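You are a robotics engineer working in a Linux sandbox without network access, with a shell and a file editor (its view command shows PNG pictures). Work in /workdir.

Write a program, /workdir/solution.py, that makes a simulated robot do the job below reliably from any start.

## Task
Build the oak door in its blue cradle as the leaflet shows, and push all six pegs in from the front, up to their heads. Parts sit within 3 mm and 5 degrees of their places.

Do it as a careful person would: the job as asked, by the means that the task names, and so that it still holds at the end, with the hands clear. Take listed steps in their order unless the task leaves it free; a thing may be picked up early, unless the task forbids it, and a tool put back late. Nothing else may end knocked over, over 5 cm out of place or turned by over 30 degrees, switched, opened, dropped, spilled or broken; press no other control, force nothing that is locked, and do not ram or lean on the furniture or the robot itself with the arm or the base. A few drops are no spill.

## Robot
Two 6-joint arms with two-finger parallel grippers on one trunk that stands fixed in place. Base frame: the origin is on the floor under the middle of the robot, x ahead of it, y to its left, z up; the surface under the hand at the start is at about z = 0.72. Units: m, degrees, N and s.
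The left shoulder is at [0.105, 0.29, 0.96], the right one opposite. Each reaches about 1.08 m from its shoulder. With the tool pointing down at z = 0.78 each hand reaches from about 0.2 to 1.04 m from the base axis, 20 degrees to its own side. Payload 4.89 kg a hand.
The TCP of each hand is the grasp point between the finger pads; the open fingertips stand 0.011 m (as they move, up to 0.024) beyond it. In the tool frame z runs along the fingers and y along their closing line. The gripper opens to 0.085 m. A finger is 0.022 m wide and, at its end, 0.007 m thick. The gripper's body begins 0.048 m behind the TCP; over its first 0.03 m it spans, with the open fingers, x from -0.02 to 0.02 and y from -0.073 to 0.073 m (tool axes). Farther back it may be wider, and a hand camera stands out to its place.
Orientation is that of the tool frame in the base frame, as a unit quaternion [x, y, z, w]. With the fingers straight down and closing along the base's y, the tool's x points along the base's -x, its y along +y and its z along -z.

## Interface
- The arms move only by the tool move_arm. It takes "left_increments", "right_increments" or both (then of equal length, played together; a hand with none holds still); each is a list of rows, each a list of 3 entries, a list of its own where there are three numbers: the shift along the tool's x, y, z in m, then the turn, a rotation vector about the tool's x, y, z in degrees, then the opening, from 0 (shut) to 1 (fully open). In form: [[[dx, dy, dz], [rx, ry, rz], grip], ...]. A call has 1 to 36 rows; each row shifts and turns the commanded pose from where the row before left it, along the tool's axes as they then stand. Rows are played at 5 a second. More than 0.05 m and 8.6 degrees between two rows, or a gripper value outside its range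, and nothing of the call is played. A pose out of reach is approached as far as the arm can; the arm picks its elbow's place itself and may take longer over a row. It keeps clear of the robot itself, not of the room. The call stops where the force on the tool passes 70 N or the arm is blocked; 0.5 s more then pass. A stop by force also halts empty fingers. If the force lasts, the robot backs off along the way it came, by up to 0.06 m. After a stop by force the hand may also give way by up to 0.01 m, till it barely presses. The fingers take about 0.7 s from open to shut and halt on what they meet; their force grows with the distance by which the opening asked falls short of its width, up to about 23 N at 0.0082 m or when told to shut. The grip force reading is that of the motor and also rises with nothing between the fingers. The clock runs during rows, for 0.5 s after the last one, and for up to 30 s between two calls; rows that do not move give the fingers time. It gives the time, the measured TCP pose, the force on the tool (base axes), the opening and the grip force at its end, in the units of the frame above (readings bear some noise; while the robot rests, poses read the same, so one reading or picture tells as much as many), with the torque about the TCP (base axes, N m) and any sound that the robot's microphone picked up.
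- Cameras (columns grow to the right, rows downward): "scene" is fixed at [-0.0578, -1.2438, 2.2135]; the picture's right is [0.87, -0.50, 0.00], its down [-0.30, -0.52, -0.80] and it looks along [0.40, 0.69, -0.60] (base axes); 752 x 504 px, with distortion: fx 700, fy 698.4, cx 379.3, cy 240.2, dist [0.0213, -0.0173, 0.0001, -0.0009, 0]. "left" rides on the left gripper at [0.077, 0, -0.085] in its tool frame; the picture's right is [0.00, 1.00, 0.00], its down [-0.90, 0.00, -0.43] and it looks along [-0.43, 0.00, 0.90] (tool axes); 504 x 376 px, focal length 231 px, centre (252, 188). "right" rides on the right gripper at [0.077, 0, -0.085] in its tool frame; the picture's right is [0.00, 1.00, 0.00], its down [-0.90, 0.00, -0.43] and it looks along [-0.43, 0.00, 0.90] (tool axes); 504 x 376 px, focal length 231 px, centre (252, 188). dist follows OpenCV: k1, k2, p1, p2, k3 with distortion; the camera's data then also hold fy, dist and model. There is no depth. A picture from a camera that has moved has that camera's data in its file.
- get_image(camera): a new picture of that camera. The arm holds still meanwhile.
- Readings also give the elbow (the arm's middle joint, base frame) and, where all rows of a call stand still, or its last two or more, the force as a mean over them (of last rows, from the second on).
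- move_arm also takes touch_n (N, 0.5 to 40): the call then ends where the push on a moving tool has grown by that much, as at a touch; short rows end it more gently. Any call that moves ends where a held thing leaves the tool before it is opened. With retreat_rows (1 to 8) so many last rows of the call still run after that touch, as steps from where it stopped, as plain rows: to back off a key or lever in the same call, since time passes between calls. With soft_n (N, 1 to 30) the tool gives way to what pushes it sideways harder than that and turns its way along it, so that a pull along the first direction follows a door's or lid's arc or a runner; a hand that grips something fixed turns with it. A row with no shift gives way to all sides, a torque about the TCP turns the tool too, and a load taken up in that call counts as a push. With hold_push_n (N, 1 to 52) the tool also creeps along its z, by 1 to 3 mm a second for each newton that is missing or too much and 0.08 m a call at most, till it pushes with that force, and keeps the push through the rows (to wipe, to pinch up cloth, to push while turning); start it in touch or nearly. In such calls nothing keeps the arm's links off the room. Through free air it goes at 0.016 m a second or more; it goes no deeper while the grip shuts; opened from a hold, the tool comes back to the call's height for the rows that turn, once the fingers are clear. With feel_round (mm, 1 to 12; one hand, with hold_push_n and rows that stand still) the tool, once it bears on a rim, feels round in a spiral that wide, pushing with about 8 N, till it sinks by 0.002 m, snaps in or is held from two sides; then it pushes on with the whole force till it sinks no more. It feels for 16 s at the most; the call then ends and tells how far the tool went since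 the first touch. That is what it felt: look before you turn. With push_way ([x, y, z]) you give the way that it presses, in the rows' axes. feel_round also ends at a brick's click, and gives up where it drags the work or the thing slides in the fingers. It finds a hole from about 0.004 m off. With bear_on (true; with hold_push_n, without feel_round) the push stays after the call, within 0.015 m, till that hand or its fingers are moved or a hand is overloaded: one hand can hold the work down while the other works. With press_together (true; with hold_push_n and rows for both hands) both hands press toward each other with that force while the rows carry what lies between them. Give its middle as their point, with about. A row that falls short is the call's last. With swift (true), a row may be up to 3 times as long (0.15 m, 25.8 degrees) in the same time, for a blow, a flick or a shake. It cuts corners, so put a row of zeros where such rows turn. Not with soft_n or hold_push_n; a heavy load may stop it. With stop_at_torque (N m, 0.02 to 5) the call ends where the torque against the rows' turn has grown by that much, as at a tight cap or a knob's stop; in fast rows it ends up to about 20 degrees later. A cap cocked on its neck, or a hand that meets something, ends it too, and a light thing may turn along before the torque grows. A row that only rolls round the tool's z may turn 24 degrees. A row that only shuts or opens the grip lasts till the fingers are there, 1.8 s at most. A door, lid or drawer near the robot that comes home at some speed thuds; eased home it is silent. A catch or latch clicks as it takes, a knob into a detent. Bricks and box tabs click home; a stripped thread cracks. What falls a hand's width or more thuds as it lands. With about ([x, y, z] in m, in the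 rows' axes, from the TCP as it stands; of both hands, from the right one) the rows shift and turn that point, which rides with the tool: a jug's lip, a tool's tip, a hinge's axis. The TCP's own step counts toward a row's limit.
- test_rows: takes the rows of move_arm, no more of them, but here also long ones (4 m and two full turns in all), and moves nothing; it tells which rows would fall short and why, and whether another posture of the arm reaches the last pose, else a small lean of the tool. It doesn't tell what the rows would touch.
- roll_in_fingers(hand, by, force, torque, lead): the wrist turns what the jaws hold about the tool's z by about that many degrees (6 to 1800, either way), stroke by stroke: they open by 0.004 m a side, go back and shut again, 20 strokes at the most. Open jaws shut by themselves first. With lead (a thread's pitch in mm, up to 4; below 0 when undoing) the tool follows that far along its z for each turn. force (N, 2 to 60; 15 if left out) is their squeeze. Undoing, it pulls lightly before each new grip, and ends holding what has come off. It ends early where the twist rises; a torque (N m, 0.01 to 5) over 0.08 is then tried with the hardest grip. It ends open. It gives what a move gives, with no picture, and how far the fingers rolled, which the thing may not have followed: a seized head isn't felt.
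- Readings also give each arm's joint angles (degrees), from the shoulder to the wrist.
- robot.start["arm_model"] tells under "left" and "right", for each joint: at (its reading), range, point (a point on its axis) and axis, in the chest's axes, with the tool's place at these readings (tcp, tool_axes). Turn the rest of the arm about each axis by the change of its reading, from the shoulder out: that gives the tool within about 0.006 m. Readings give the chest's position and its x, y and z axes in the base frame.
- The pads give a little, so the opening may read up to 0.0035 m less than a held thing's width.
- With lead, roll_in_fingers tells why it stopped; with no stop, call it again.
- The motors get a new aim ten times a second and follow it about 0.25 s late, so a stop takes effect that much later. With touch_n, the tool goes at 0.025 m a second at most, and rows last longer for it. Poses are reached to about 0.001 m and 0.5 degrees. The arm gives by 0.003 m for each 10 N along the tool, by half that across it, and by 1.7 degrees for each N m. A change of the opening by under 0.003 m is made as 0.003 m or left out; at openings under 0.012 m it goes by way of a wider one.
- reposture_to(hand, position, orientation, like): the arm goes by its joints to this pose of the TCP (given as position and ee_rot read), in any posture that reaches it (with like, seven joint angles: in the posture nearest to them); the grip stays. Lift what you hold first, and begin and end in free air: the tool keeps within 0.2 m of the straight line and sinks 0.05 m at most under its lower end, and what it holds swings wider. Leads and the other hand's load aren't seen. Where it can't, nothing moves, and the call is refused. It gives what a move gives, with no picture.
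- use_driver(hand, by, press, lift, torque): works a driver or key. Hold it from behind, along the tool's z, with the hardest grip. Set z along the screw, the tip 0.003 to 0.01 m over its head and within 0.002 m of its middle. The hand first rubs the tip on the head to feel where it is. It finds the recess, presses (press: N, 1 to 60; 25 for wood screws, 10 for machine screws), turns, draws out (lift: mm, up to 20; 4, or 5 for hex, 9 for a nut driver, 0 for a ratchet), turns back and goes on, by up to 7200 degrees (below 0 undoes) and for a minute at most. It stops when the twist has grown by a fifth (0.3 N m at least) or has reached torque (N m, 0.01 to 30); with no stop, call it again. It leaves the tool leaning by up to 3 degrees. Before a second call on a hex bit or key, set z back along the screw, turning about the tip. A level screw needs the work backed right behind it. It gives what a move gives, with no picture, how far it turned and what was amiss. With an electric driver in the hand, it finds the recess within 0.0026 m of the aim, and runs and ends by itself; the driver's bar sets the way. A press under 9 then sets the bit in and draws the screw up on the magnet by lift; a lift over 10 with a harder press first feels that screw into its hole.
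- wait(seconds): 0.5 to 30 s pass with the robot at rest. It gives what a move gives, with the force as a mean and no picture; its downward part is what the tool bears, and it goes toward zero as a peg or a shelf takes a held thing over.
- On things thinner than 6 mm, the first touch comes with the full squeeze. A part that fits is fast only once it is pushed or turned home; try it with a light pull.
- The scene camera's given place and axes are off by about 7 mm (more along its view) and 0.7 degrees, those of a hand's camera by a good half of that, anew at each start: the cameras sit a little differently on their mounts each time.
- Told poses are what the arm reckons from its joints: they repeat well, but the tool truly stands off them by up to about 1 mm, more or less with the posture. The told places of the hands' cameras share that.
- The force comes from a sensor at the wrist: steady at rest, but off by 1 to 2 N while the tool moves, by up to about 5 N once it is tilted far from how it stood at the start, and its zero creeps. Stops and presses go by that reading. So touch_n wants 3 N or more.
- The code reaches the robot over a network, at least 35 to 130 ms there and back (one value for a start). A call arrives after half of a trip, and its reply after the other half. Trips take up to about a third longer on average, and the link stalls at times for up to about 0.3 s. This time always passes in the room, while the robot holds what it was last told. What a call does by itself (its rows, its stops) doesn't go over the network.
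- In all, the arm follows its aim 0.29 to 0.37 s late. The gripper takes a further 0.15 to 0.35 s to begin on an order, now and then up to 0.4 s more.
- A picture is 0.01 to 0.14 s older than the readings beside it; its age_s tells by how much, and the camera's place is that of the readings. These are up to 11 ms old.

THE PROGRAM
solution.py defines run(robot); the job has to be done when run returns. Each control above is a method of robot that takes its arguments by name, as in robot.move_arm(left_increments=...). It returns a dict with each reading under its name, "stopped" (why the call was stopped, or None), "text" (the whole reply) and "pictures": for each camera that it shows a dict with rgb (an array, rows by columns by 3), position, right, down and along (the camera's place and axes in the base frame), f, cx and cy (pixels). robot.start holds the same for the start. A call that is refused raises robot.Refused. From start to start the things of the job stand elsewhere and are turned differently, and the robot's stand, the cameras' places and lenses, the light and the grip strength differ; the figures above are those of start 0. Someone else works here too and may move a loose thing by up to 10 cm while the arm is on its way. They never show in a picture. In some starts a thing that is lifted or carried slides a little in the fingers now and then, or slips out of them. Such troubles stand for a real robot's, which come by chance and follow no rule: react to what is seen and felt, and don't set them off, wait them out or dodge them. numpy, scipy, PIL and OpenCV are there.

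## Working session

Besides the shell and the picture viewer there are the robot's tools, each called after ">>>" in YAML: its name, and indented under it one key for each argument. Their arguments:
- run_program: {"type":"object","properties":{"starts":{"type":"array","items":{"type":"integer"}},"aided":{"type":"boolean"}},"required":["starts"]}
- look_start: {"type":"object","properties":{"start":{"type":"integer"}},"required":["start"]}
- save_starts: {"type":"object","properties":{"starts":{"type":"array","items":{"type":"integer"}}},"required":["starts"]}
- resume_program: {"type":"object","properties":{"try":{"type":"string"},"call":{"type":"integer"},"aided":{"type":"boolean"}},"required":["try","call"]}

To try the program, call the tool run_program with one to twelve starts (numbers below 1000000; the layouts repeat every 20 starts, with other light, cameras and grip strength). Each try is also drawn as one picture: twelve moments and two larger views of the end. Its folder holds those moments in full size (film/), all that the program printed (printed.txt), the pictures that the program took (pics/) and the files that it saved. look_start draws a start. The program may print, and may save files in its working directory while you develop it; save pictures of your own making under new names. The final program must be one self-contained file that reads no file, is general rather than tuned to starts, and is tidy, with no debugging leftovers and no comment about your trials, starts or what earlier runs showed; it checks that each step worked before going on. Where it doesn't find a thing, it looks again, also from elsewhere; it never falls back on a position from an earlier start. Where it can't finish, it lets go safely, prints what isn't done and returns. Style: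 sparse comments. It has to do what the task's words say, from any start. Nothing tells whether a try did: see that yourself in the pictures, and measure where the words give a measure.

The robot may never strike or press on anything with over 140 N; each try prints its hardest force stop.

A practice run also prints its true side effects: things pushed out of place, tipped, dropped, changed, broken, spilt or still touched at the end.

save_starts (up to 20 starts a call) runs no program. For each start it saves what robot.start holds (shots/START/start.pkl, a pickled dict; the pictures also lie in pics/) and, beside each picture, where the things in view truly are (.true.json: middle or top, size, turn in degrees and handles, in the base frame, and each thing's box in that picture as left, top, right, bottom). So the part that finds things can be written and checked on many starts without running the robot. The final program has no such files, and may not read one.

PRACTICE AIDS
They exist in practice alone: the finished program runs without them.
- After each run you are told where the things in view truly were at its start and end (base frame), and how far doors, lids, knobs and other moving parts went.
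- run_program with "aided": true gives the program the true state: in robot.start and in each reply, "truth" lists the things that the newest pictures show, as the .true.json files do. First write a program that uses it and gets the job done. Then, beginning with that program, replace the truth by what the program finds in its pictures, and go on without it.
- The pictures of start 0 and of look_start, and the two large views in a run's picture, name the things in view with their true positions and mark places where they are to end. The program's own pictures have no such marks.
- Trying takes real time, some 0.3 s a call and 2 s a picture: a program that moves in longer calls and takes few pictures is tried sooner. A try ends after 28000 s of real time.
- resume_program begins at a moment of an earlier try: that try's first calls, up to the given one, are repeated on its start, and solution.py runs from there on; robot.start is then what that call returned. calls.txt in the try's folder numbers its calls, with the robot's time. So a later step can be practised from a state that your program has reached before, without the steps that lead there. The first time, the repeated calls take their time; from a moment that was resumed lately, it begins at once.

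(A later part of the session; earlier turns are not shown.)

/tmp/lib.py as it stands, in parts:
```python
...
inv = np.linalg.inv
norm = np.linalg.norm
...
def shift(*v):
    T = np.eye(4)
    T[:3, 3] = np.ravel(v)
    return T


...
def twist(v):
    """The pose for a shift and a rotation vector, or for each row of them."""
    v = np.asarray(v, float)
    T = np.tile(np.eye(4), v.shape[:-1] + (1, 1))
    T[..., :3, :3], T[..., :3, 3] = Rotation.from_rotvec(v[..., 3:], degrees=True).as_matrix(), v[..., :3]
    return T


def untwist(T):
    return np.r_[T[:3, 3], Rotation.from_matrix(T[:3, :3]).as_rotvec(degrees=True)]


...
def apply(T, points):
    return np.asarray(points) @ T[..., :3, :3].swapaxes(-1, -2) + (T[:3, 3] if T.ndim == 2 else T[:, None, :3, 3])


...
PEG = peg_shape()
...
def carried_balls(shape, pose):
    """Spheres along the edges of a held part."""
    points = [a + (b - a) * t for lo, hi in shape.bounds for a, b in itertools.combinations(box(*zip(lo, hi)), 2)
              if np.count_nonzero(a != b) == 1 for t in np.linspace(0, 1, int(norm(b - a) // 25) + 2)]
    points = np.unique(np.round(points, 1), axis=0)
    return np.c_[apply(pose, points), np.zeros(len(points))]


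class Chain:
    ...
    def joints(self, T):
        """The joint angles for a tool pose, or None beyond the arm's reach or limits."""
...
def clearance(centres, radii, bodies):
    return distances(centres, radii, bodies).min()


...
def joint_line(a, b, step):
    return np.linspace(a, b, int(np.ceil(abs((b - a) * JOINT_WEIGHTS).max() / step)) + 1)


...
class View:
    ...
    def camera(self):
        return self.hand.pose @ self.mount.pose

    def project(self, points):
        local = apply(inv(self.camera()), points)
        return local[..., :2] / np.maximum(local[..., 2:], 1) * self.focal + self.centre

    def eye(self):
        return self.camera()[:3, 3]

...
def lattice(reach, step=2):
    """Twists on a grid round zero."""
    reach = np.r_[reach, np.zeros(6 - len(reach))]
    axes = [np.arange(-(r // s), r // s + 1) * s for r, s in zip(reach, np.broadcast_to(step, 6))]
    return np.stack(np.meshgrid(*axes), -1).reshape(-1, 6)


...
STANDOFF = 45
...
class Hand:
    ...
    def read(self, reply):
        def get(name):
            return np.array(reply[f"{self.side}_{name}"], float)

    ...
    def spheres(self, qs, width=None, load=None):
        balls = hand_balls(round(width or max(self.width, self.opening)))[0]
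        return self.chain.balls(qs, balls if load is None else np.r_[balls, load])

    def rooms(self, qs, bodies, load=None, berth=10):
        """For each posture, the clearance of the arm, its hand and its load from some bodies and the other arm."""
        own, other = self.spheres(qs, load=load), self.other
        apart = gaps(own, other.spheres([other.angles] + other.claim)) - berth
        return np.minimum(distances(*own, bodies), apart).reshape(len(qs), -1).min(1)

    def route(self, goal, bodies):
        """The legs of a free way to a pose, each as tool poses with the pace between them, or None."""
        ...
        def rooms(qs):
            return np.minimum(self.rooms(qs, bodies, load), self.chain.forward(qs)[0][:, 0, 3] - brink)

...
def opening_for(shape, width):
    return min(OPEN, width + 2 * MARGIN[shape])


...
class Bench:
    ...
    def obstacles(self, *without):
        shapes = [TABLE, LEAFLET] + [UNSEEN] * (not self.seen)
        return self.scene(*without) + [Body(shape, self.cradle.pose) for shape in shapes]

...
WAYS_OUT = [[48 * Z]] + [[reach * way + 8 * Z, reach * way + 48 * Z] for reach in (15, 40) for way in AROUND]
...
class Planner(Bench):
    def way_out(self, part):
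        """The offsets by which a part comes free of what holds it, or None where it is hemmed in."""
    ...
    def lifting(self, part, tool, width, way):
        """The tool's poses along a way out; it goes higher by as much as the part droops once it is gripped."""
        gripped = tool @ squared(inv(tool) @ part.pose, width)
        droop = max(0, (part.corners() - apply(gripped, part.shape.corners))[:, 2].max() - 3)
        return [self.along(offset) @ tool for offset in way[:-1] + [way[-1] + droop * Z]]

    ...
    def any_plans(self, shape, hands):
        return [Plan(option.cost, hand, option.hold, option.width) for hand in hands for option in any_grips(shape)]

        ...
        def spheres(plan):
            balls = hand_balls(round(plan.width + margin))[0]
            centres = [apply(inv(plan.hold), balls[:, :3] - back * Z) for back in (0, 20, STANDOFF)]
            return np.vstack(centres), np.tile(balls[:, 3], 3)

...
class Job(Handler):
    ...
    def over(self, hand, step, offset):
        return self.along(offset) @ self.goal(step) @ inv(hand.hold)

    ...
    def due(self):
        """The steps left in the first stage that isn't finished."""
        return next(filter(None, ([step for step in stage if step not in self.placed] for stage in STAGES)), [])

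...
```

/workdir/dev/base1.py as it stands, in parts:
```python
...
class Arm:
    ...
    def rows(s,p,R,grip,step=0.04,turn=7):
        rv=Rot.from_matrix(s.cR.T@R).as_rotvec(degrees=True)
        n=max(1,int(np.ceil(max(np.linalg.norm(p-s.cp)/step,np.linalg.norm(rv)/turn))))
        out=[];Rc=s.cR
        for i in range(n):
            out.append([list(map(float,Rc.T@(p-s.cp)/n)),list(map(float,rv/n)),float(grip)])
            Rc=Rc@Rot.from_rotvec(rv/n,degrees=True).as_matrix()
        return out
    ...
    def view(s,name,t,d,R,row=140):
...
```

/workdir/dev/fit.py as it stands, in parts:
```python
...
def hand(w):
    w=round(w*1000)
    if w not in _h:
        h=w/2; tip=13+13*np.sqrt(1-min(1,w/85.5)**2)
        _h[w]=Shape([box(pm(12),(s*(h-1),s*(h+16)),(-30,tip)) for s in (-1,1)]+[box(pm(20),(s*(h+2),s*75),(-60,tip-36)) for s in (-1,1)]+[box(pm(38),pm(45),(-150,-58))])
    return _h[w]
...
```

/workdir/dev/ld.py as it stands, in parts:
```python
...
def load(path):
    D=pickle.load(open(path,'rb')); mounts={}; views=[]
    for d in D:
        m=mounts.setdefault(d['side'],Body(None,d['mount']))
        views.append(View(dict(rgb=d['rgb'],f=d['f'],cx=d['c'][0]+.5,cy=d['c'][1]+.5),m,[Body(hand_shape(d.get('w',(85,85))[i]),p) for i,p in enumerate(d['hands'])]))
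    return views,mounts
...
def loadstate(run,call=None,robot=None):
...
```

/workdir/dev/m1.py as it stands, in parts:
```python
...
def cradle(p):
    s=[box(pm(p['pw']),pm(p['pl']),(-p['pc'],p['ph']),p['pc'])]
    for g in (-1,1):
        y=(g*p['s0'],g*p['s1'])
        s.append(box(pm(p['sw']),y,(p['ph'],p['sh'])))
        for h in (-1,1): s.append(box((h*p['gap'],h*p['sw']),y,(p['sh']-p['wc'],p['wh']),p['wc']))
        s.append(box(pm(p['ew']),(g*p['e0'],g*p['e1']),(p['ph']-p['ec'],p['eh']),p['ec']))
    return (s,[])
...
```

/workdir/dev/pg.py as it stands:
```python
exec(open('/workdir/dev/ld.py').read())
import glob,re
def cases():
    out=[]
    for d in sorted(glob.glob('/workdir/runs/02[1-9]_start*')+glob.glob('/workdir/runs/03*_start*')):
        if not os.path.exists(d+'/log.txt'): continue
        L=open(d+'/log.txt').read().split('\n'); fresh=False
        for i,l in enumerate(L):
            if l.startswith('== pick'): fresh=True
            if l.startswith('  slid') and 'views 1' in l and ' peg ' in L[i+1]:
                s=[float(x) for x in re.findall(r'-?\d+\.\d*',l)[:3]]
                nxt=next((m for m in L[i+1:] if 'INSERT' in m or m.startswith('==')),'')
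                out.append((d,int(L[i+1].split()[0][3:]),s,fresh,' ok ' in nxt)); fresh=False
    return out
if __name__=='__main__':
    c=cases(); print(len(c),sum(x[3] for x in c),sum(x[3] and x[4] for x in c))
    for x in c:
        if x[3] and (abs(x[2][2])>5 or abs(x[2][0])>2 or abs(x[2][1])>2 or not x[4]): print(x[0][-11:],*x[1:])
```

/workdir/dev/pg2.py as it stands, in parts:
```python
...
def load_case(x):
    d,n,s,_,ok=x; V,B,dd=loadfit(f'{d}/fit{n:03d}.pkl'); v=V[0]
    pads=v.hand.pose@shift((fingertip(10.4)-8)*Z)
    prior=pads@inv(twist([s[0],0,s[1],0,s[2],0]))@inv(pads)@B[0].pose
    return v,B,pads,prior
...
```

```bash
cd /workdir; grep -B8 "TROUBLE the fingers didn't" runs/028_start87/log.txt runs/027_start88/log.txt | cut -d- -f2- | cut -c1-210; export OMP_NUM_THREADS=1; cat > /tmp/a.py <<'E'
exec(open('/workdir/dev/ld.py').read())
job=loadstate('028_start87',714)
peg=job.loose[0]; print(untwist(inv(job.cradle.pose)@peg.pose), peg.pose[:3,:3].round(2), job.way_out(peg))
plans=job.any_plans(PEG,job.hands); why={}
way=job.way_out(peg) or WAYS_OUT[0]; rows=[]
for plan in plans:
    pose=peg.pose@inv(plan.hold)
    if pose[2,2]>=0.05: continue
    poses=[pose,pose@shift(-STANDOFF*Z)]+job.lifting(peg,pose,plan.width,way)
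    qs=[plan.hand.chain.joints(T) for T in poses]
    if any(q is None for q in qs): why[plan.hand.side+' reach']=why.get(plan.hand.side+' reach',0)+1; continue
    sp=plan.hand.spheres(qs,opening_for(PEG,plan.width))
    r={type(b.shape).__name__+str(i):clearance(*sp,[b]) for i,b in enumerate(job.obstacles(peg))}
    k=min(r,key=r.get); rows.append((r[k],k,plan.hand.side,plan.width,pose[:3,2].round(2),round(plan.cost,1)))
print(why)
for r in sorted(rows,key=lambda r:-r[0])[:8]: print(r)
N={v:k for k,v in globals().items() if isinstance(v,Shape)}
print([(i,N[b.shape],(b.pose-job.cradle.pose)[:3,3].round()) for i,b in enumerate(job.obstacles(peg)) if N[b.shape] in('PEG_BLOCK','TABLE','PANEL_RACK')])
E
python3 /tmp/a.py
```

```text
   #506 t1240 r n30 at [-506.4 -790.6  391. ] err [ 1.2 -0.4  0.5] 0.2° F [-0.2 -0.4 -0.2] w20.3  
   #507 t1243 l n14 at [-191.8   31.3   68.7] err [-0.7  0.9 -0.7] 0.2° F [-0.4  0.9  0.9] w22.1  
  fit047 peg [-169.    -8.4    6.1 -151.4   93.7   -1.7] moved [-0.1  0.1 -0.1 -0.   0.  -0. ] sup [[0.75, 13.55]]
   #509 t1245 l n4 at [-189.    26.8   59.1] err [-0.4  0.5 -0.2] 0.1° F [1.3 1.4 0.1] w22.1  
   #510 t1248 l n9 at [-180.4   13.6   28.9] err [ 0.5  0.  -0. ] 0.1° F [0.7 1.1 0.7] w22.1 {'touch_n': 8} 
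   #511 t1250 l n4 at [-180.5   13.6   29. ] err [0.4 0.  0.1] 0.4° F [0.  0.6 0.9] w0.0  
   #512 t1252 l n4 at [-180.5   13.6   29. ] err [0.4 0.  0.1] 0.4° F [0.1 0.7 0.5] w22.1  
   #513 t1254 l n7 at [-190.5   30.5   69.7] err [ 0.7 -0.   0.3] 0.4° F [ 0.1  0.4 -0.3] w22.1  
runs/028_start87/log.txt:!! TROUBLE the fingers didn't close on the part
-
   #466 t1060 l n7 at [-296.8 -406.2   73.5] err [0.1 0.2 0.2] 0.3° F [-2.4 -1.2 -1.1] w22.4  
   #467 t1062 l n4 at [-296.8 -406.2   73.5] err [0.  0.1 0.1] 0.1° F [-2.5 -0.8 -1.1] w22.4  
  fit061 peg [-296.8 -365.4   16.1   -0.2   -0.    90.2] moved [-0.   0.4  0.5  0.   0.  -0. ] sup [[0.29, 5.61]]
   #469 t1064 l n4 at [-296.9 -407.1   62.9] err [ 0.   0.  -0.7] 0.3° F [-1.6 -1.1 -0.6] w22.4  
   #470 t1067 l n9 at [-297.2 -393.2   33.3] err [-0.3 -0.8  0.1] 0.3° F [-1.5 -1.3 -1. ] w22.4 {'touch_n': 8} 
   #471 t1069 l n4 at [-297.2 -393.2   33.3] err [-0.3 -0.8  0.1] 0.3° F [-1.7 -1.4 -1.1] w0.0  
   #472 t1071 l n4 at [-297.2 -393.2   33.3] err [-0.3 -0.8  0.1] 0.3° F [-1.7 -1.6 -1.5] w22.1  
   #473 t1073 l n7 at [-297.1 -411.9   73.4] err [-0.2  0.1 -0.3] 0.3° F [-1.8 -0.6 -1.4] w22.1  
runs/027_start88/log.txt:!! TROUBLE the fingers didn't close on the part
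[-162.67 -191.46    6.21 -127.36   57.62  -24.79] [[ 0.65 -0.54  0.53]
 [-0.76 -0.49  0.42]
 [ 0.03 -0.68 -0.73]] [array([ 0.,  0., 48.])]
{'left reach': 261, 'right reach': 537}
(np.float64(-3.3978105452318204), 'Shape5', 'left', 39, array([-0.3 , -0.12, -0.95]), 7.6)
(np.float64(-3.3978105452318488), 'Shape5', 'left', 39, array([-0.3 , -0.12, -0.95]), 7.6)
(np.float64(-3.5918213286644374), 'Shape5', 'left', 39, array([-0.21, -0.21, -0.95]), 5.5)
(np.float64(-3.5918213286644374), 'Shape5', 'left', 39, array([-0.21, -0.21, -0.95]), 5.5)
(np.float64(-3.6132125501480203), 'Shape5', 'right', 39, array([-0.01, -0.05, -1.  ]), 6.2)
(np.float64(-3.613212550217966), 'Shape5', 'left', 39, array([-0.01, -0.05, -1.  ]), 6.2)
(np.float64(-3.61321255021808), 'Shape5', 'left', 39, array([-0.01, -0.05, -1.  ]), 6.2)
(np.float64(-3.7728523601125374), 'Shape5', 'left', 39, array([-0.33, -0.32, -0.89]), 5.0)
[(4, 'PEG_BLOCK', array([-150., -272.,   34.])), (5, 'PEG_BLOCK', array([-150., -235.,   34.])), (6, 'PEG_BLOCK', array([-150., -310.,   33.])), (7, 'PEG_BLOCK', array([-151., -424.,   34.])), (8, 'PEG_BLOCK', array([-150., -348.,   34.])), (9, 'PEG_BLOCK', array([-150., -387.,   34.])), (10, 'PANEL_RACK', array([  30., -320.,   79.])), (11, 'PANEL_RACK', array([ -50., -320.,   79.])), (24, 'TABLE', array([0., 0., 0.]))]
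```

```bash
cd /workdir; export OMP_NUM_THREADS=1; cat > dev/pg3.py <<'E'
exec(open('/workdir/dev/pg2.py').read().split("if __name__=='__main__':\n    R")[0])
def find2(view,pose,W,marks,blur=.7,sat=1.5,norm_blur=2,rel=.3):
    g=view.image[...,1]
    rise=np.tanh(cv2.Sobel(cv2.GaussianBlur(g,(0,0),blur),-1,0,1)/(cv2.GaussianBlur(g,(0,0),norm_blur)+10)/sat)
    head=view.camera(); head[:3,3]=apply(pose,-11*X)
    slides=lattice((0,6,0,25),(1,.2,1,.5,1,1))
    poses=head@twist(slides)@inv(head)@pose
    seen=cv2.remap(rise,view.project(apply(poses,marks)).astype(np.float32),None,cv2.INTER_CUBIC)
    b=(seen@W-rel*norm(slides/(1,6,1,25,1,1),axis=1)).argmax(); return poses[b],slides[b],seen[b]
data=[];rest=[]
for x in cases():
    v,B,pads,prior=load_case(x); d=pickle.load(open(f'{x[0]}/fit{x[1]:03d}.pkl','rb')); T=d.get('truth')
    if not T:
        if x[3]: rest.append((x,v,prior))
        continue
    T=T['things'] if isinstance(T,dict) else T
    t=min((t for t in T if 'peg' in t['name']),key=lambda t:norm(np.array(t['centre'])*1000-prior[:3,3]))
    c=np.array(t['centre'])*1000
    if norm(c-prior[:3,3])<15 and x[3]: data.append((x,v,prior,c,t['tilt']))
print(len(data),len(rest))
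pit=lambda T:-np.degrees(np.arcsin(T[2,0]))
A=[(19.5,0,2.1),(-2.5,4.3,5),(-2.5,-4.3,5),(-19.5,2,-5),(-19.5,-2,-5)]
if __name__=='__main__':
  for name,kw in dict(a=dict(W=(2,.7,.7,-1,-1),marks=A),b=dict(W=(2,.3,.3,-1,-1),marks=A),c=dict(W=(2,0,0,-1,-1),marks=A),d=dict(W=(2,.5,.5,-1,-1),marks=A,norm_blur=4),e=dict(W=(2,.5,.5,-1,-1),marks=A,norm_blur=4,sat=3,rel=.15)).items():
    R=[];Q=[]
    for x,v,prior,c,tilt in data:
        p,s,seen=find2(v,prior,**kw); tilt=min(tilt%90,90-tilt%90); sight=prior[:3,3]-v.eye(); sight/=norm(sight); up=np.cross(sight,Y); e=p[:3,3]-c
        R.append([e[0],e[2],e@up,abs(pit(p))-tilt,pit(p)])
    for x,v,prior in rest:
        p,s,seen=find2(v,prior,**kw); Q.append([s[1],pit(p),seen@kw['W']])
    R,Q=np.array(R),np.array(Q); print(name,'med',np.median(R,0),'sd',R.std(0),'max',abs(R).max(0),'| rest med',np.median(Q,0),'min',Q.min(0),'max',Q.max(0))
E
python3 dev/pg3.py
```

```text
38 137
a med [ 0.23 -0.09 -0.22  0.66  2.25] sd [1.54 0.8  0.51 0.95 1.92] max [6.88 2.12 1.21 2.73 4.92] | rest med [0.2  2.13 4.82] min [-1.6  -6.07  3.07] max [1.8  4.53 5.35]
b med [ 0.35 -0.01 -0.12  0.7   2.33] sd [1.55 0.81 0.53 1.07 1.9 ] max [6.88 2.12 1.21 3.23 5.42] | rest med [0.4  2.17 4.15] min [-1.2  -5.63  3.16] max [1.8  4.53 4.6 ]
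c med [0.42 0.07 0.05 0.87 2.43] sd [1.56 0.8  0.53 1.12 1.93] max [6.75 2.28 1.32 3.23 4.92] | rest med [0.6  2.31 3.7 ] min [-1.2  -5.63  3.25] max [2.   4.74 4.08]
d med [ 0.22 -0.06 -0.14  0.49  2.01] sd [1.55 0.81 0.53 0.82 1.89] max [6.88 2.12 1.21 2.23 3.92] | rest med [0.2  2.05 4.54] min [-1.6  -6.57  3.14] max [1.8  4.53 5.  ]
e med [ 0.29  0.01 -0.09  0.7   2.33] sd [1.55 0.82 0.54 0.99 1.89] max [6.88 2.12 1.32 2.73 4.92] | rest med [0.4  2.18 3.2 ] min [-1.4  -6.13  2.18] max [1.8  4.53 3.85]
```

```bash
cd /workdir; export OMP_NUM_THREADS=1; cat > /tmp/a.py <<'E'
exec(open('/workdir/dev/ld.py').read())
print(sorted(glob.glob('/workdir/runs/028_start83/state*'))[-6:])
job=loadstate('028_start83',504); h=job.hands[0]; h.width=10.4; h.opening=0
step=job.due()[0]; goal=job.over(h,step,step.way[0]); load=carried_balls(PEG,h.hold); bodies=[b for b in job.obstacles() if b is not h.load]
q=h.chain.joints(goal); print(h.rooms([h.angles,q],bodies,load), h.rooms([h.angles,q],bodies))
print([(round(h.rooms([h.angles],[b],load)[0],1),(b.pose-job.cradle.pose)[:3,3].round()) for b in bodies if h.rooms([h.angles],[b],load)[0]<15])
for d in ([0,0,60],[-60,0,0],[-60,0,60],[25,0,40]):
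    line=joint_line(h.angles,h.chain.joints(shift(d)@h.pose),.8); print(d,h.rooms(line,bodies,load).round(1))
print(h.route(goal,job.obstacles()) is not None)
E
python3 /tmp/a.py
```

```text
['/workdir/runs/028_start83/state487.pkl', '/workdir/runs/028_start83/state501.pkl', '/workdir/runs/028_start83/state503.pkl', '/workdir/runs/028_start83/state504.pkl', '/workdir/runs/028_start83/state506.pkl', '/workdir/runs/028_start83/state507.pkl']
[ 0.43 16.  ] [ 0.43 38.65]
[(np.float64(0.4), array([-190.,  160.,   21.]))]
[0, 0, 60] [ 0.4  0.3  0.2  2.9  5.9 11.1 17.3 23.8 30.4 37.1]
[-60, 0, 0] [ 0.4 -0.4 -1.1  1.1  4.9  2.7 -0.9 -1.   2.6  6.3 10.8 15.4 16.9 16.9]
[-60, 0, 60] [ 0.4 -0.  -0.9 -0.6  2.8  6.   6.6  8.6 12.4 16.1 20.  24.3 28.8 33.5 38.3 43.2 48. ]
[25, 0, 40] [ 0.4  0.3  0.3  0.5  2.1  7.2 13.8 20.5]
True
```

```bash
cd /workdir && wc -l src/*.py && cat src/a_shapes.py src/b_arm.py
```

```text
  242 src/a_shapes.py
  175 src/b_arm.py
  208 src/c_vision.py
  131 src/d_hand.py
  212 src/e_find.py
  178 src/f_steps.py
  168 src/g_bench.py
  535 src/h_job.py
 1849 total
"""Builds the oak door in its cradle. Lengths are in mm and angles in degrees."""
import itertools
from collections import namedtuple
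from contextlib import suppress
from functools import cached_property, lru_cache

import cv2
import numpy as np
from scipy.linalg import block_diag
from scipy.ndimage import gaussian_filter1d
from scipy.sparse.csgraph import dijkstra
from scipy.spatial import ConvexHull
from scipy.spatial.distance import cdist
from scipy.spatial.transform import Rotation

X, Y, Z = np.eye(3)
inv = np.linalg.inv
norm = np.linalg.norm


class Trouble(Exception):
    """A step did not work out."""


# ---------------------------------------------------------------- geometry

def shift(*v):
    T = np.eye(4)
    T[:3, 3] = np.ravel(v)
    return T


def turn(axis, angle=1.0):
    T = np.eye(4)
    T[:3, :3] = Rotation.from_rotvec(np.multiply(axis, angle), degrees=True).as_matrix()
    return T


def frame(origin, x, y, z):
    T = shift(origin)
    T[:3, :3] = Rotation.from_matrix(np.c_[x, y, z]).as_matrix()
    return T


def twist(v):
    """The pose for a shift and a rotation vector, or for each row of them."""
    v = np.asarray(v, float)
    T = np.tile(np.eye(4), v.shape[:-1] + (1, 1))
    T[..., :3, :3], T[..., :3, 3] = Rotation.from_rotvec(v[..., 3:], degrees=True).as_matrix(), v[..., :3]
    return T


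def untwist(T):
    return np.r_[T[:3, 3], Rotation.from_matrix(T[:3, :3]).as_rotvec(degrees=True)]


def between(A, B, share):
    return A @ twist(untwist(inv(A) @ B) * share)


def apply(T, points):
    return np.asarray(points) @ T[..., :3, :3].swapaxes(-1, -2) + (T[:3, 3] if T.ndim == 2 else T[:, None, :3, 3])


def span(v):
    return (-v, v) if np.isscalar(v) else sorted(v)


def box(x, y, z, chamfer=0):
    lo, hi = np.transpose([span(x), span(y), span(z)])
    signs = np.array(list(itertools.product((-1, 1), repeat=3)))
    cuts = chamfer * (1 - np.eye(3)) if chamfer else [0]
    return np.vstack([(lo + hi) / 2 + signs * ((hi - lo) / 2 - cut) for cut in cuts])


def ring(x, y, z, radius, sides=10):
    a = np.linspace(0, 2 * np.pi, sides + 1)
    radius = radius / np.cos(np.pi / sides)
    return np.c_[np.full(sides + 1, x), y + radius * np.cos(a), z + radius * np.sin(a)]


class Shape:
    """A union of convex solids, with its edges cut into short pieces for fitting to pictures."""

    def __init__(self, solids, lines=(), bounds=None, piece=8, edged=None, profile=()):
        hulls = [ConvexHull(s) for s in solids]
        planes = [np.unique(h.equations.round(6), axis=0) for h in hulls]
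        self.planes = np.array([np.resize(p, (max(map(len, planes)), 4)) for p in planes])
        self.bounds = np.array([[b.min(0), b.max(0)] for b in bounds or solids])
        self.lo, self.hi = self.bounds[:, 0].min(0), self.bounds[:, 1].max(0)
        self.corners = box(*zip(self.lo, self.hi))
        self.crate = np.r_[np.c_[np.eye(3), -self.hi], np.c_[-np.eye(3), self.lo]][None]
        ends = [h.points[np.delete(h.simplices[a], k)]
                for h in hulls[:edged] for a, others in enumerate(h.neighbors) for k, b in enumerate(others)
                if a < b and h.equations[a, :3] @ h.equations[b, :3] < 0.95]
        cut = self.cut([e for e in ends if norm(e[1] - e[0]) > 3.9], piece)
        if len(cut):
            cut = cut[np.unique(cut[:, 0].round(1), axis=0, return_index=True)[1]]
            cut = cut[self.creased(cut[:, 0], cut[:, 1])]
        drawn = self.cut([line[i:i + 2] for line in lines for i in range(len(line) - 1)], piece)
        rings = [ring(x, 0, 0, radius, 16)[1:] for x, radius in profile]
        turned = self.cut([end for a, b in zip(rings, rings[1:]) for end in zip(a, b)], piece)
        self.points, self.steps = np.concatenate([cut, drawn, turned]).transpose(1, 0, 2)
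        # A line along a turned surface shows only where the eye grazes it.
        normals = np.cross(turned[:, 1], np.cross(turned[:, 0], X))
        self.normals = np.r_[np.zeros((len(cut) + len(drawn), 3)), normals / norm(normals, axis=1, keepdims=True)]

    @staticmethod
    def cut(ends, piece):
        out = []
        for a, b in np.array(ends, float):
            n = max(1, round(norm(b - a) / piece))
            out += [(a + (b - a) * (i + 0.5) / n, (b - a) / n) for i in range(n)]
        return np.reshape(out, (-1, 2, 3))

    def creased(self, points, steps):
        u = np.cross(steps, (0.53, 0.31, 0.79))
        v = np.cross(steps, u)
        u, v = (0.3 * w / norm(w, axis=1, keepdims=True) for w in (u, v))
        filled = sum(self.holds(points + np.cos(a) * u + np.sin(a) * v) for a in np.arange(24) * np.pi / 12 + 0.05)
        return (filled < 23) & (abs(filled - 12) > 1)

    @cached_property
    def skin(self):
        """Points spread over the faces of the bounds, and their normals scaled by the area that each stands for."""
        points, areas = [], []
        for (lo, hi), axis, side in itertools.product(self.bounds, range(3), SIDES):
            counts = np.where(np.eye(3)[axis], 1, np.clip((hi - lo) // 9, 2, 8)).astype(int)
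            shares = (np.indices(counts).reshape(3, -1).T + 0.5) / counts
            shares[:, axis] = side > 0
            normal = side * np.eye(3)[axis]
            for point in lo + shares * (hi - lo):
                if not ((self.bounds[:, 0] < point + normal) & (point + normal < self.bounds[:, 1])).all(1).any():
                    points.append(point)
                    areas.append(normal * np.delete((hi - lo) / counts, axis).prod())
        return np.array(points), np.array(areas)

    @cached_property
    def dots(self):
        """Points all through the bounds, close enough together to tell whether something touches them."""
        axes = [[np.linspace(a, b, int((b - a) // 10) + 2) for a, b in zip(lo, hi)] for lo, hi in self.bounds]
        return np.vstack([list(itertools.product(*each)) for each in axes])

    def holds(self, points):
        return ((self.planes[..., :3] @ points.T + self.planes[..., 3:]).max(1) < 1e-3).any(0).astype(int)

    def hides(self, eye, points):
        hit = np.ones(len(points), bool)
        for planes in (self.crate, self.planes):
            start = (planes[..., :3] @ eye + planes[..., 3] + 0.1)[..., None]
            rate = planes[..., :3] @ (points[hit] - eye).T
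            inward = rate < -1e-9
            t = -start / np.where(inward, rate, np.maximum(rate, 1e-9))
            hit[hit] = (np.where(inward, t, 0).max(1).clip(0) < np.where(inward, 1, t).min(1).clip(None, 1)).any(0)
        return hit


class Body:
    def __init__(self, shape, pose):
        self.shape, self.pose = shape, pose

    def corners(self):
        return apply(self.pose, self.shape.corners)


def hidden(eye, points, bodies):
    hit = np.zeros(len(points), bool)
    for body in bodies:
        into = inv(body.pose)
        hit[~hit] = body.shape.hides(apply(into, eye), apply(into, points[~hit]))
    return hit


# ---------------------------------------------------------------- the kit
# In every part's frame x runs through the door, y along it and z up; a peg points along x.

PITCH = 157.5
JOINTS = (PITCH, 0, -PITCH)
SIDES = (-1, 1)
PLATE_FRONT = -44.7


def cradle_shape():
    solids = [box(44.7, 214.7, (0, 11.6))]
    for s in SIDES:
        solids += [box(30, (58 * s, 102 * s), (11.6, 50)), box(20, (181 * s, 200 * s), (8, 68), 3)]
        solids += [box((11.4 * t, 30 * t), (58 * s, 102 * s), (47, 84), 3) for t in SIDES]
    return Shape(solids)


def stile_shape():
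    solids = [box(4.3, 180, (-22.5, -9))]
    for s in SIDES:
        solids += [box((4.3 * s, 11 * s), 180, 22.5), box(4.3, (14.4 * s, (PITCH - 14.4) * s), (-9, 14.5)),
                   box(4.3, ((PITCH + 14.4) * s, 180 * s), (-9, 14.5))]
    return Shape(solids, [ring(11 * s, y, 5.5, 3.9) for s in SIDES for y in JOINTS], [box(11, 180, 22.5)])


def rail_shape(grooves):
    solids = [box(4.3, (-14, 14 if grooves == 2 else 22.5), 65)]
    for s in SIDES:
        solids += [box((4.3 * s, 11 * s), 22.5, 65),
                   np.vstack([box(4, 14, (65 * s, 91 * s)), box(2, 11.2, (91 * s, 95 * s))])]
    holes = [ring(4 * s, 0, 82 * t, 4.5) for s in SIDES for t in SIDES]
    return Shape(solids, holes, [box(11, 22.5, 65), box(4, 14, 95)])


def peg_shape():
    profile = [(-2.5, 3.6), (12.5, 3.6), (19.5, 2.1)]
    shaft = np.vstack([ring(x, 0, 0, radius - 0.3, 8) for x, radius in profile])
    return Shape([box((-19.5, -2.5), 5, 5), shaft], [ring(19.5, 0, 0, 2, 6)], piece=4, edged=1, profile=profile)


CRADLE = cradle_shape()
STILE = stile_shape()
END_RAIL = rail_shape(1)
CENTRE_RAIL = rail_shape(2)
PANEL = Shape([box(3.8, 63, 72.5, 2.2), box(7, 41, 52.5, 3.1)])
PEG = peg_shape()
PEG_HEAD = Shape([box((-19.5, -2.5), 5, 5)], piece=5)
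PLATE = Shape([box(45, 215, (0, 14))])

# What holds a part before it is picked, in that part's frame.
RAIL_RACK = Shape([box((4.5 * s, 20 * s), 38, (-103, -65)) for s in SIDES], edged=0)
PANEL_RACK = Shape([box((4.5 * s, 14 * s), 72, (-78, -55)) for s in SIDES], edged=0)
PEG_BLOCK = Shape([box((-2.5, 22), 20, (-33, 12))], edged=0)

TABLE = Shape([box(900, 900, (-100, 0))], edged=0)
LEAFLET = Shape([box((x, 500), (-900, 60), (0, z)) for x, z in ((85, 80), (110, 160), (145, 290))], edged=0)
UNSEEN = Shape([box(900, 900, (0, 215))], edged=0)

QUARTER_TURNS = twist(np.c_[np.zeros((24, 3)), Rotation.create_group("O").as_rotvec(degrees=True)])
HALF_TURNS = [turn(axis, 180) for axis in (X, Y, Z)]
SYMMETRY = {STILE: [np.eye(4), HALF_TURNS[2]], END_RAIL: [np.eye(4), HALF_TURNS[1]],
            CENTRE_RAIL: [np.eye(4)] + HALF_TURNS, PANEL: [np.eye(4)] + HALF_TURNS,
            PEG: [turn(X, a) for a in (0, 90, 180, 270)]}

# The mouths of holes and grooves, each with the way from its middle to its rim.
GROOVES = [[((0, 22.5 * s, z), 7.6 * X) for z in range(-50, 51, 20)] for s in SIDES]
HOLLOWS = {END_RAIL: GROOVES[0], CENTRE_RAIL: GROOVES[0] + GROOVES[1],
           STILE: [((11 * s, y, 5.5), 9 * Y) for s in SIDES for y in JOINTS]
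           + [((0, y, 22.5), 7.6 * X) for y in range(-150, 151, 60)]}


# ---------------------------------------------------------------- arm model and path planning

UPPER, FORE, OFFSET, WRIST, TOOL = 425, 392, 134, 100, 242
LIMITS = np.array([[-165, 165], [-90, 107], [13, 158], [-60, 265], [20, 160], [-171, 171]])
JOINT_WEIGHTS = np.array([1, 1, 1, 0.5, 0.4, 0.25])
OPEN = 85
ROUGH_HAND = np.array([(0, 0, -10, 55), (0, 0, -70, 75), (75, 0, -100, 35), (0, 0, -140, 50), (0, 0, -200, 45)])


def fingertip(width):
    """How far the fingertips stand beyond the TCP."""
    return np.sqrt(57.2 ** 2 - (width / 2 - 5.5) ** 2) - 32.9


@lru_cache(None)
def hand_balls(width):
    """The hand as spheres (x, y, z, radius) in the tool frame, and how many of them are the fingers'."""
    half, tip = width / 2, fingertip(width)
    balls = []
    for s in SIDES:
        balls += [(x, s * (half + 3.6), tip - z, 3.7) for x in (-7.5, 0, 7.5) for z in np.linspace(3.5, 35, 6)]
        balls += [(x, s * (half + 9), tip - z, 4.5) for x in (-4, 4) for z in np.linspace(10, 35, 4)]
        balls += [(x, s * (half + y), tip - 44, 8) for x in (-11.5, 0, 11.5) for y in (9, 18, 27)]
        for t in np.linspace(0, 1, 5):
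            outer = s * ((half + 23) * (1 - t) + (54 + 0.11 * width) * t)
            balls += [(x, outer, tip - 46 - 45 * t, 9) for x in (-10, 0, 10)]
    fingers = len(balls)
    balls += [(x, y, -58, 10) for x in (-10, 0, 10) for y in (-16, 0, 16)]
    balls += [(0, y, -78, 21) for y in (-22, 0, 22)]
    balls += [(27 * np.cos(a), 27 * np.sin(a), -105, 11) for a in np.arange(12) * np.pi / 6]
    balls += [(0, 0, -z, 41) for z in (128, 150, 175, 200)]
    balls += [(83, 0, -97, 22), (58, 0, -112, 10), (44, 0, -118, 10)]
    balls += [(-43, y, -z, 15) for y in (-10, 10) for z in (91, 110)]
    return np.array(balls, float), fingers


def carried_balls(shape, pose):
    """Spheres along the edges of a held part."""
    points = [a + (b - a) * t for lo, hi in shape.bounds for a, b in itertools.combinations(box(*zip(lo, hi)), 2)
              if np.count_nonzero(a != b) == 1 for t in np.linspace(0, 1, int(norm(b - a) // 25) + 2)]
    points = np.unique(np.round(points, 1), axis=0)
    return np.c_[apply(pose, points), np.zeros(len(points))]


class Chain:
    """Kinematics of one arm; the right one is the left one's mirror image."""

    def __init__(self, side, base):
        self.mirror = np.array([1, 1 if side == "left" else -1, 1])
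        self.base = np.asarray(base)

    def joints(self, T):
        """The joint angles for a tool pose, or None beyond the arm's reach or limits."""
        x, z = T[:3, 0] * self.mirror, T[:3, 2] * self.mirror
        w = (T[:3, 3] - self.base) * self.mirror - TOOL * z
        if np.hypot(*w[:2]) < 2 * OFFSET:
            return None
        heading = np.arctan2(w[1], w[0]) + np.arcsin(OFFSET / np.hypot(*w[:2]))
        h = np.array([np.cos(heading), np.sin(heading), 0])
        n = np.cross(h, Z)
        a = np.cross(n, z)
        a /= norm(a) + 1e-12
        u, v = (w - WRIST * a) @ h, (w - WRIST * a) @ Z
        bend = (u * u + v * v - UPPER ** 2 - FORE ** 2) / (2 * UPPER * FORE)
        if abs(bend) > 1:
            return None
        elbow = np.arccos(bend)
        lift = np.arctan2(u, v) - np.arctan2(FORE * np.sin(elbow), UPPER + FORE * bend)
        q = np.degrees([-heading, lift, elbow, lift + elbow + np.arctan2(a[2], a @ h),
                        np.arccos(np.clip(n @ z, -1, 1)), np.arctan2(np.cross(a, x) @ z, -a @ x)])
        return q if ((q > LIMITS[:, 0]) & (q < LIMITS[:, 1])).all() else None

    def forward(self, qs):
        """Tool poses for rows of joint angles, with the centres and radii of spheres round the links."""
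        q = np.radians(np.atleast_2d(qs)).T[..., None]
        sin, cos = np.sin, np.cos
        h = cos(q[0]) * X - sin(q[0]) * Y
        n = np.cross(h, Z)
        elbow = UPPER * (sin(q[1]) * h + cos(q[1]) * Z)
        wrist = elbow + FORE * (sin(q[1] + q[2]) * h + cos(q[1] + q[2]) * Z)
        a = cos(q[3] - q[1] - q[2]) * h + sin(q[3] - q[1] - q[2]) * Z
        z = cos(q[4]) * n + sin(q[4]) * np.cross(a, n)
        x = sin(q[5]) * np.cross(z, a) - cos(q[5]) * a
        knee = wrist + OFFSET * n
        centre = knee + WRIST * a
        links = [(138 * n + t * elbow, 90) for t in np.linspace(0.2, 1, 7)]
        links += [(elbow + t * (wrist - elbow), 60) for t in np.linspace(0, 1, 9)]
        links += [(wrist - 30 * n, 52), (wrist + 50 * n, 48), (knee, 50), (knee - 30 * a, 48), (knee + 50 * a, 46),
                  (centre, 50), (centre - 25 * z, 48)]
        T = np.tile(np.eye(4), (len(h), 1, 1))
        T[:, :3, 0], T[:, :3, 2] = x * self.mirror, z * self.mirror
        T[:, :3, 1] = np.cross(T[:, :3, 2], T[:, :3, 0])
        T[:, :3, 3] = (centre + TOOL * z) * self.mirror + self.base
        return T, np.stack([p for p, _ in links], 1) * self.mirror + self.base, np.array([r for _, r in links])

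    def balls(self, qs, tool_balls):
        T, links, radii = self.forward(qs)
        centres = np.concatenate([apply(T, tool_balls[:, :3]), links], 1)
        return centres.reshape(-1, 3), np.tile(np.r_[tool_balls[:, 3], radii], len(T))


def distances(centres, radii, bodies):
    """The distance from each of some spheres to the nearest of some bodies."""
    least = np.full(len(centres), np.inf)
    for body in bodies:
        local = apply(inv(body.pose), centres)
        for lo, hi in body.shape.bounds:
            out = np.maximum(lo - local, local - hi)
            least = np.minimum(least, np.sqrt((out.clip(0) ** 2).sum(1)) + out.max(1).clip(None, 0))
    return least - radii


def clearance(centres, radii, bodies):
    return distances(centres, radii, bodies).min()


def spacing(shape, poses, bodies):
    """The least distance from a shape at any of these poses to some bodies."""
    return clearance(apply(np.array(poses), shape.dots).reshape(-1, 3), 0, bodies)


def gaps(some, others):
    """The distance from each of some spheres to the nearest of some others, up to 100."""
    (centres, radii), (other_centres, other_radii) = some, others
    outside = np.maximum(other_centres.min(0) - centres, centres - other_centres.max(0)).max(1)
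    near, least = outside < 150 + radii, np.full(len(centres), 100.0)
    least[near] = (cdist(centres[near], other_centres) - other_radii - radii[near, None]).min(1, initial=100)
    return least


def gap(some, others):
    return gaps(some, others).min()


def joint_line(a, b, step):
    return np.linspace(a, b, int(np.ceil(abs((b - a) * JOINT_WEIGHTS).max() / step)) + 1)


def find_path(chain, start, goal, rooms):
    """Joint waypoints to the goal, over and around what is in the way; rooms(qs) are their clearances."""
    first, last = rooms([start, goal])
    needed = np.clip(0.7 * min(first, last) - 1, 0.3, 12)
    if last < needed:
        return None

    def free(a, b):
        line = joint_line(a, b, 0.8)
        least = np.minimum(needed, first - 1 + 2 * abs((line - start) * JOINT_WEIGHTS).max(1))
        return (rooms(line[::5]) >= least[::5]).all() and (rooms(line) >= least).all()

    if free(start, goal):
        return [start, goal]
    nodes = [start, goal]
    for T in chain.forward([start, goal, (start + goal) / 2])[0]:
        moves = itertools.product((0, -60, -150), (0, -130, 130), (0, 60, 150, 260))
        poses = [shift(move) @ T for move in moves if move[0] or move[2]]
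        poses += [shift(25, 0, up) @ T for up in (40, 150)] + [T @ shift(-back * Z) for back in (50, 150)]
        nodes += [q for q in map(chain.joints, poses) if q is not None and rooms([q])[0] >= needed + 2]
    lengths, checked = cdist(nodes * JOINT_WEIGHTS, nodes * JOINT_WEIGHTS, "chebyshev") + 8, set()
    for _ in range(300):
        before, route = dijkstra(lengths, indices=1, return_predecessors=True)[1], [0]
        while before[route[-1]] >= 0:
            route.append(before[route[-1]])
        if route[-1] != 1:
            break
        for i, j in zip(route, route[1:]):
            if (i, j) not in checked and not free(nodes[i], nodes[j]):
                lengths[i, j] = lengths[j, i] = np.inf
                break
            checked.add((i, j))
        else:
            return [nodes[i] for i in route]
    return None
```

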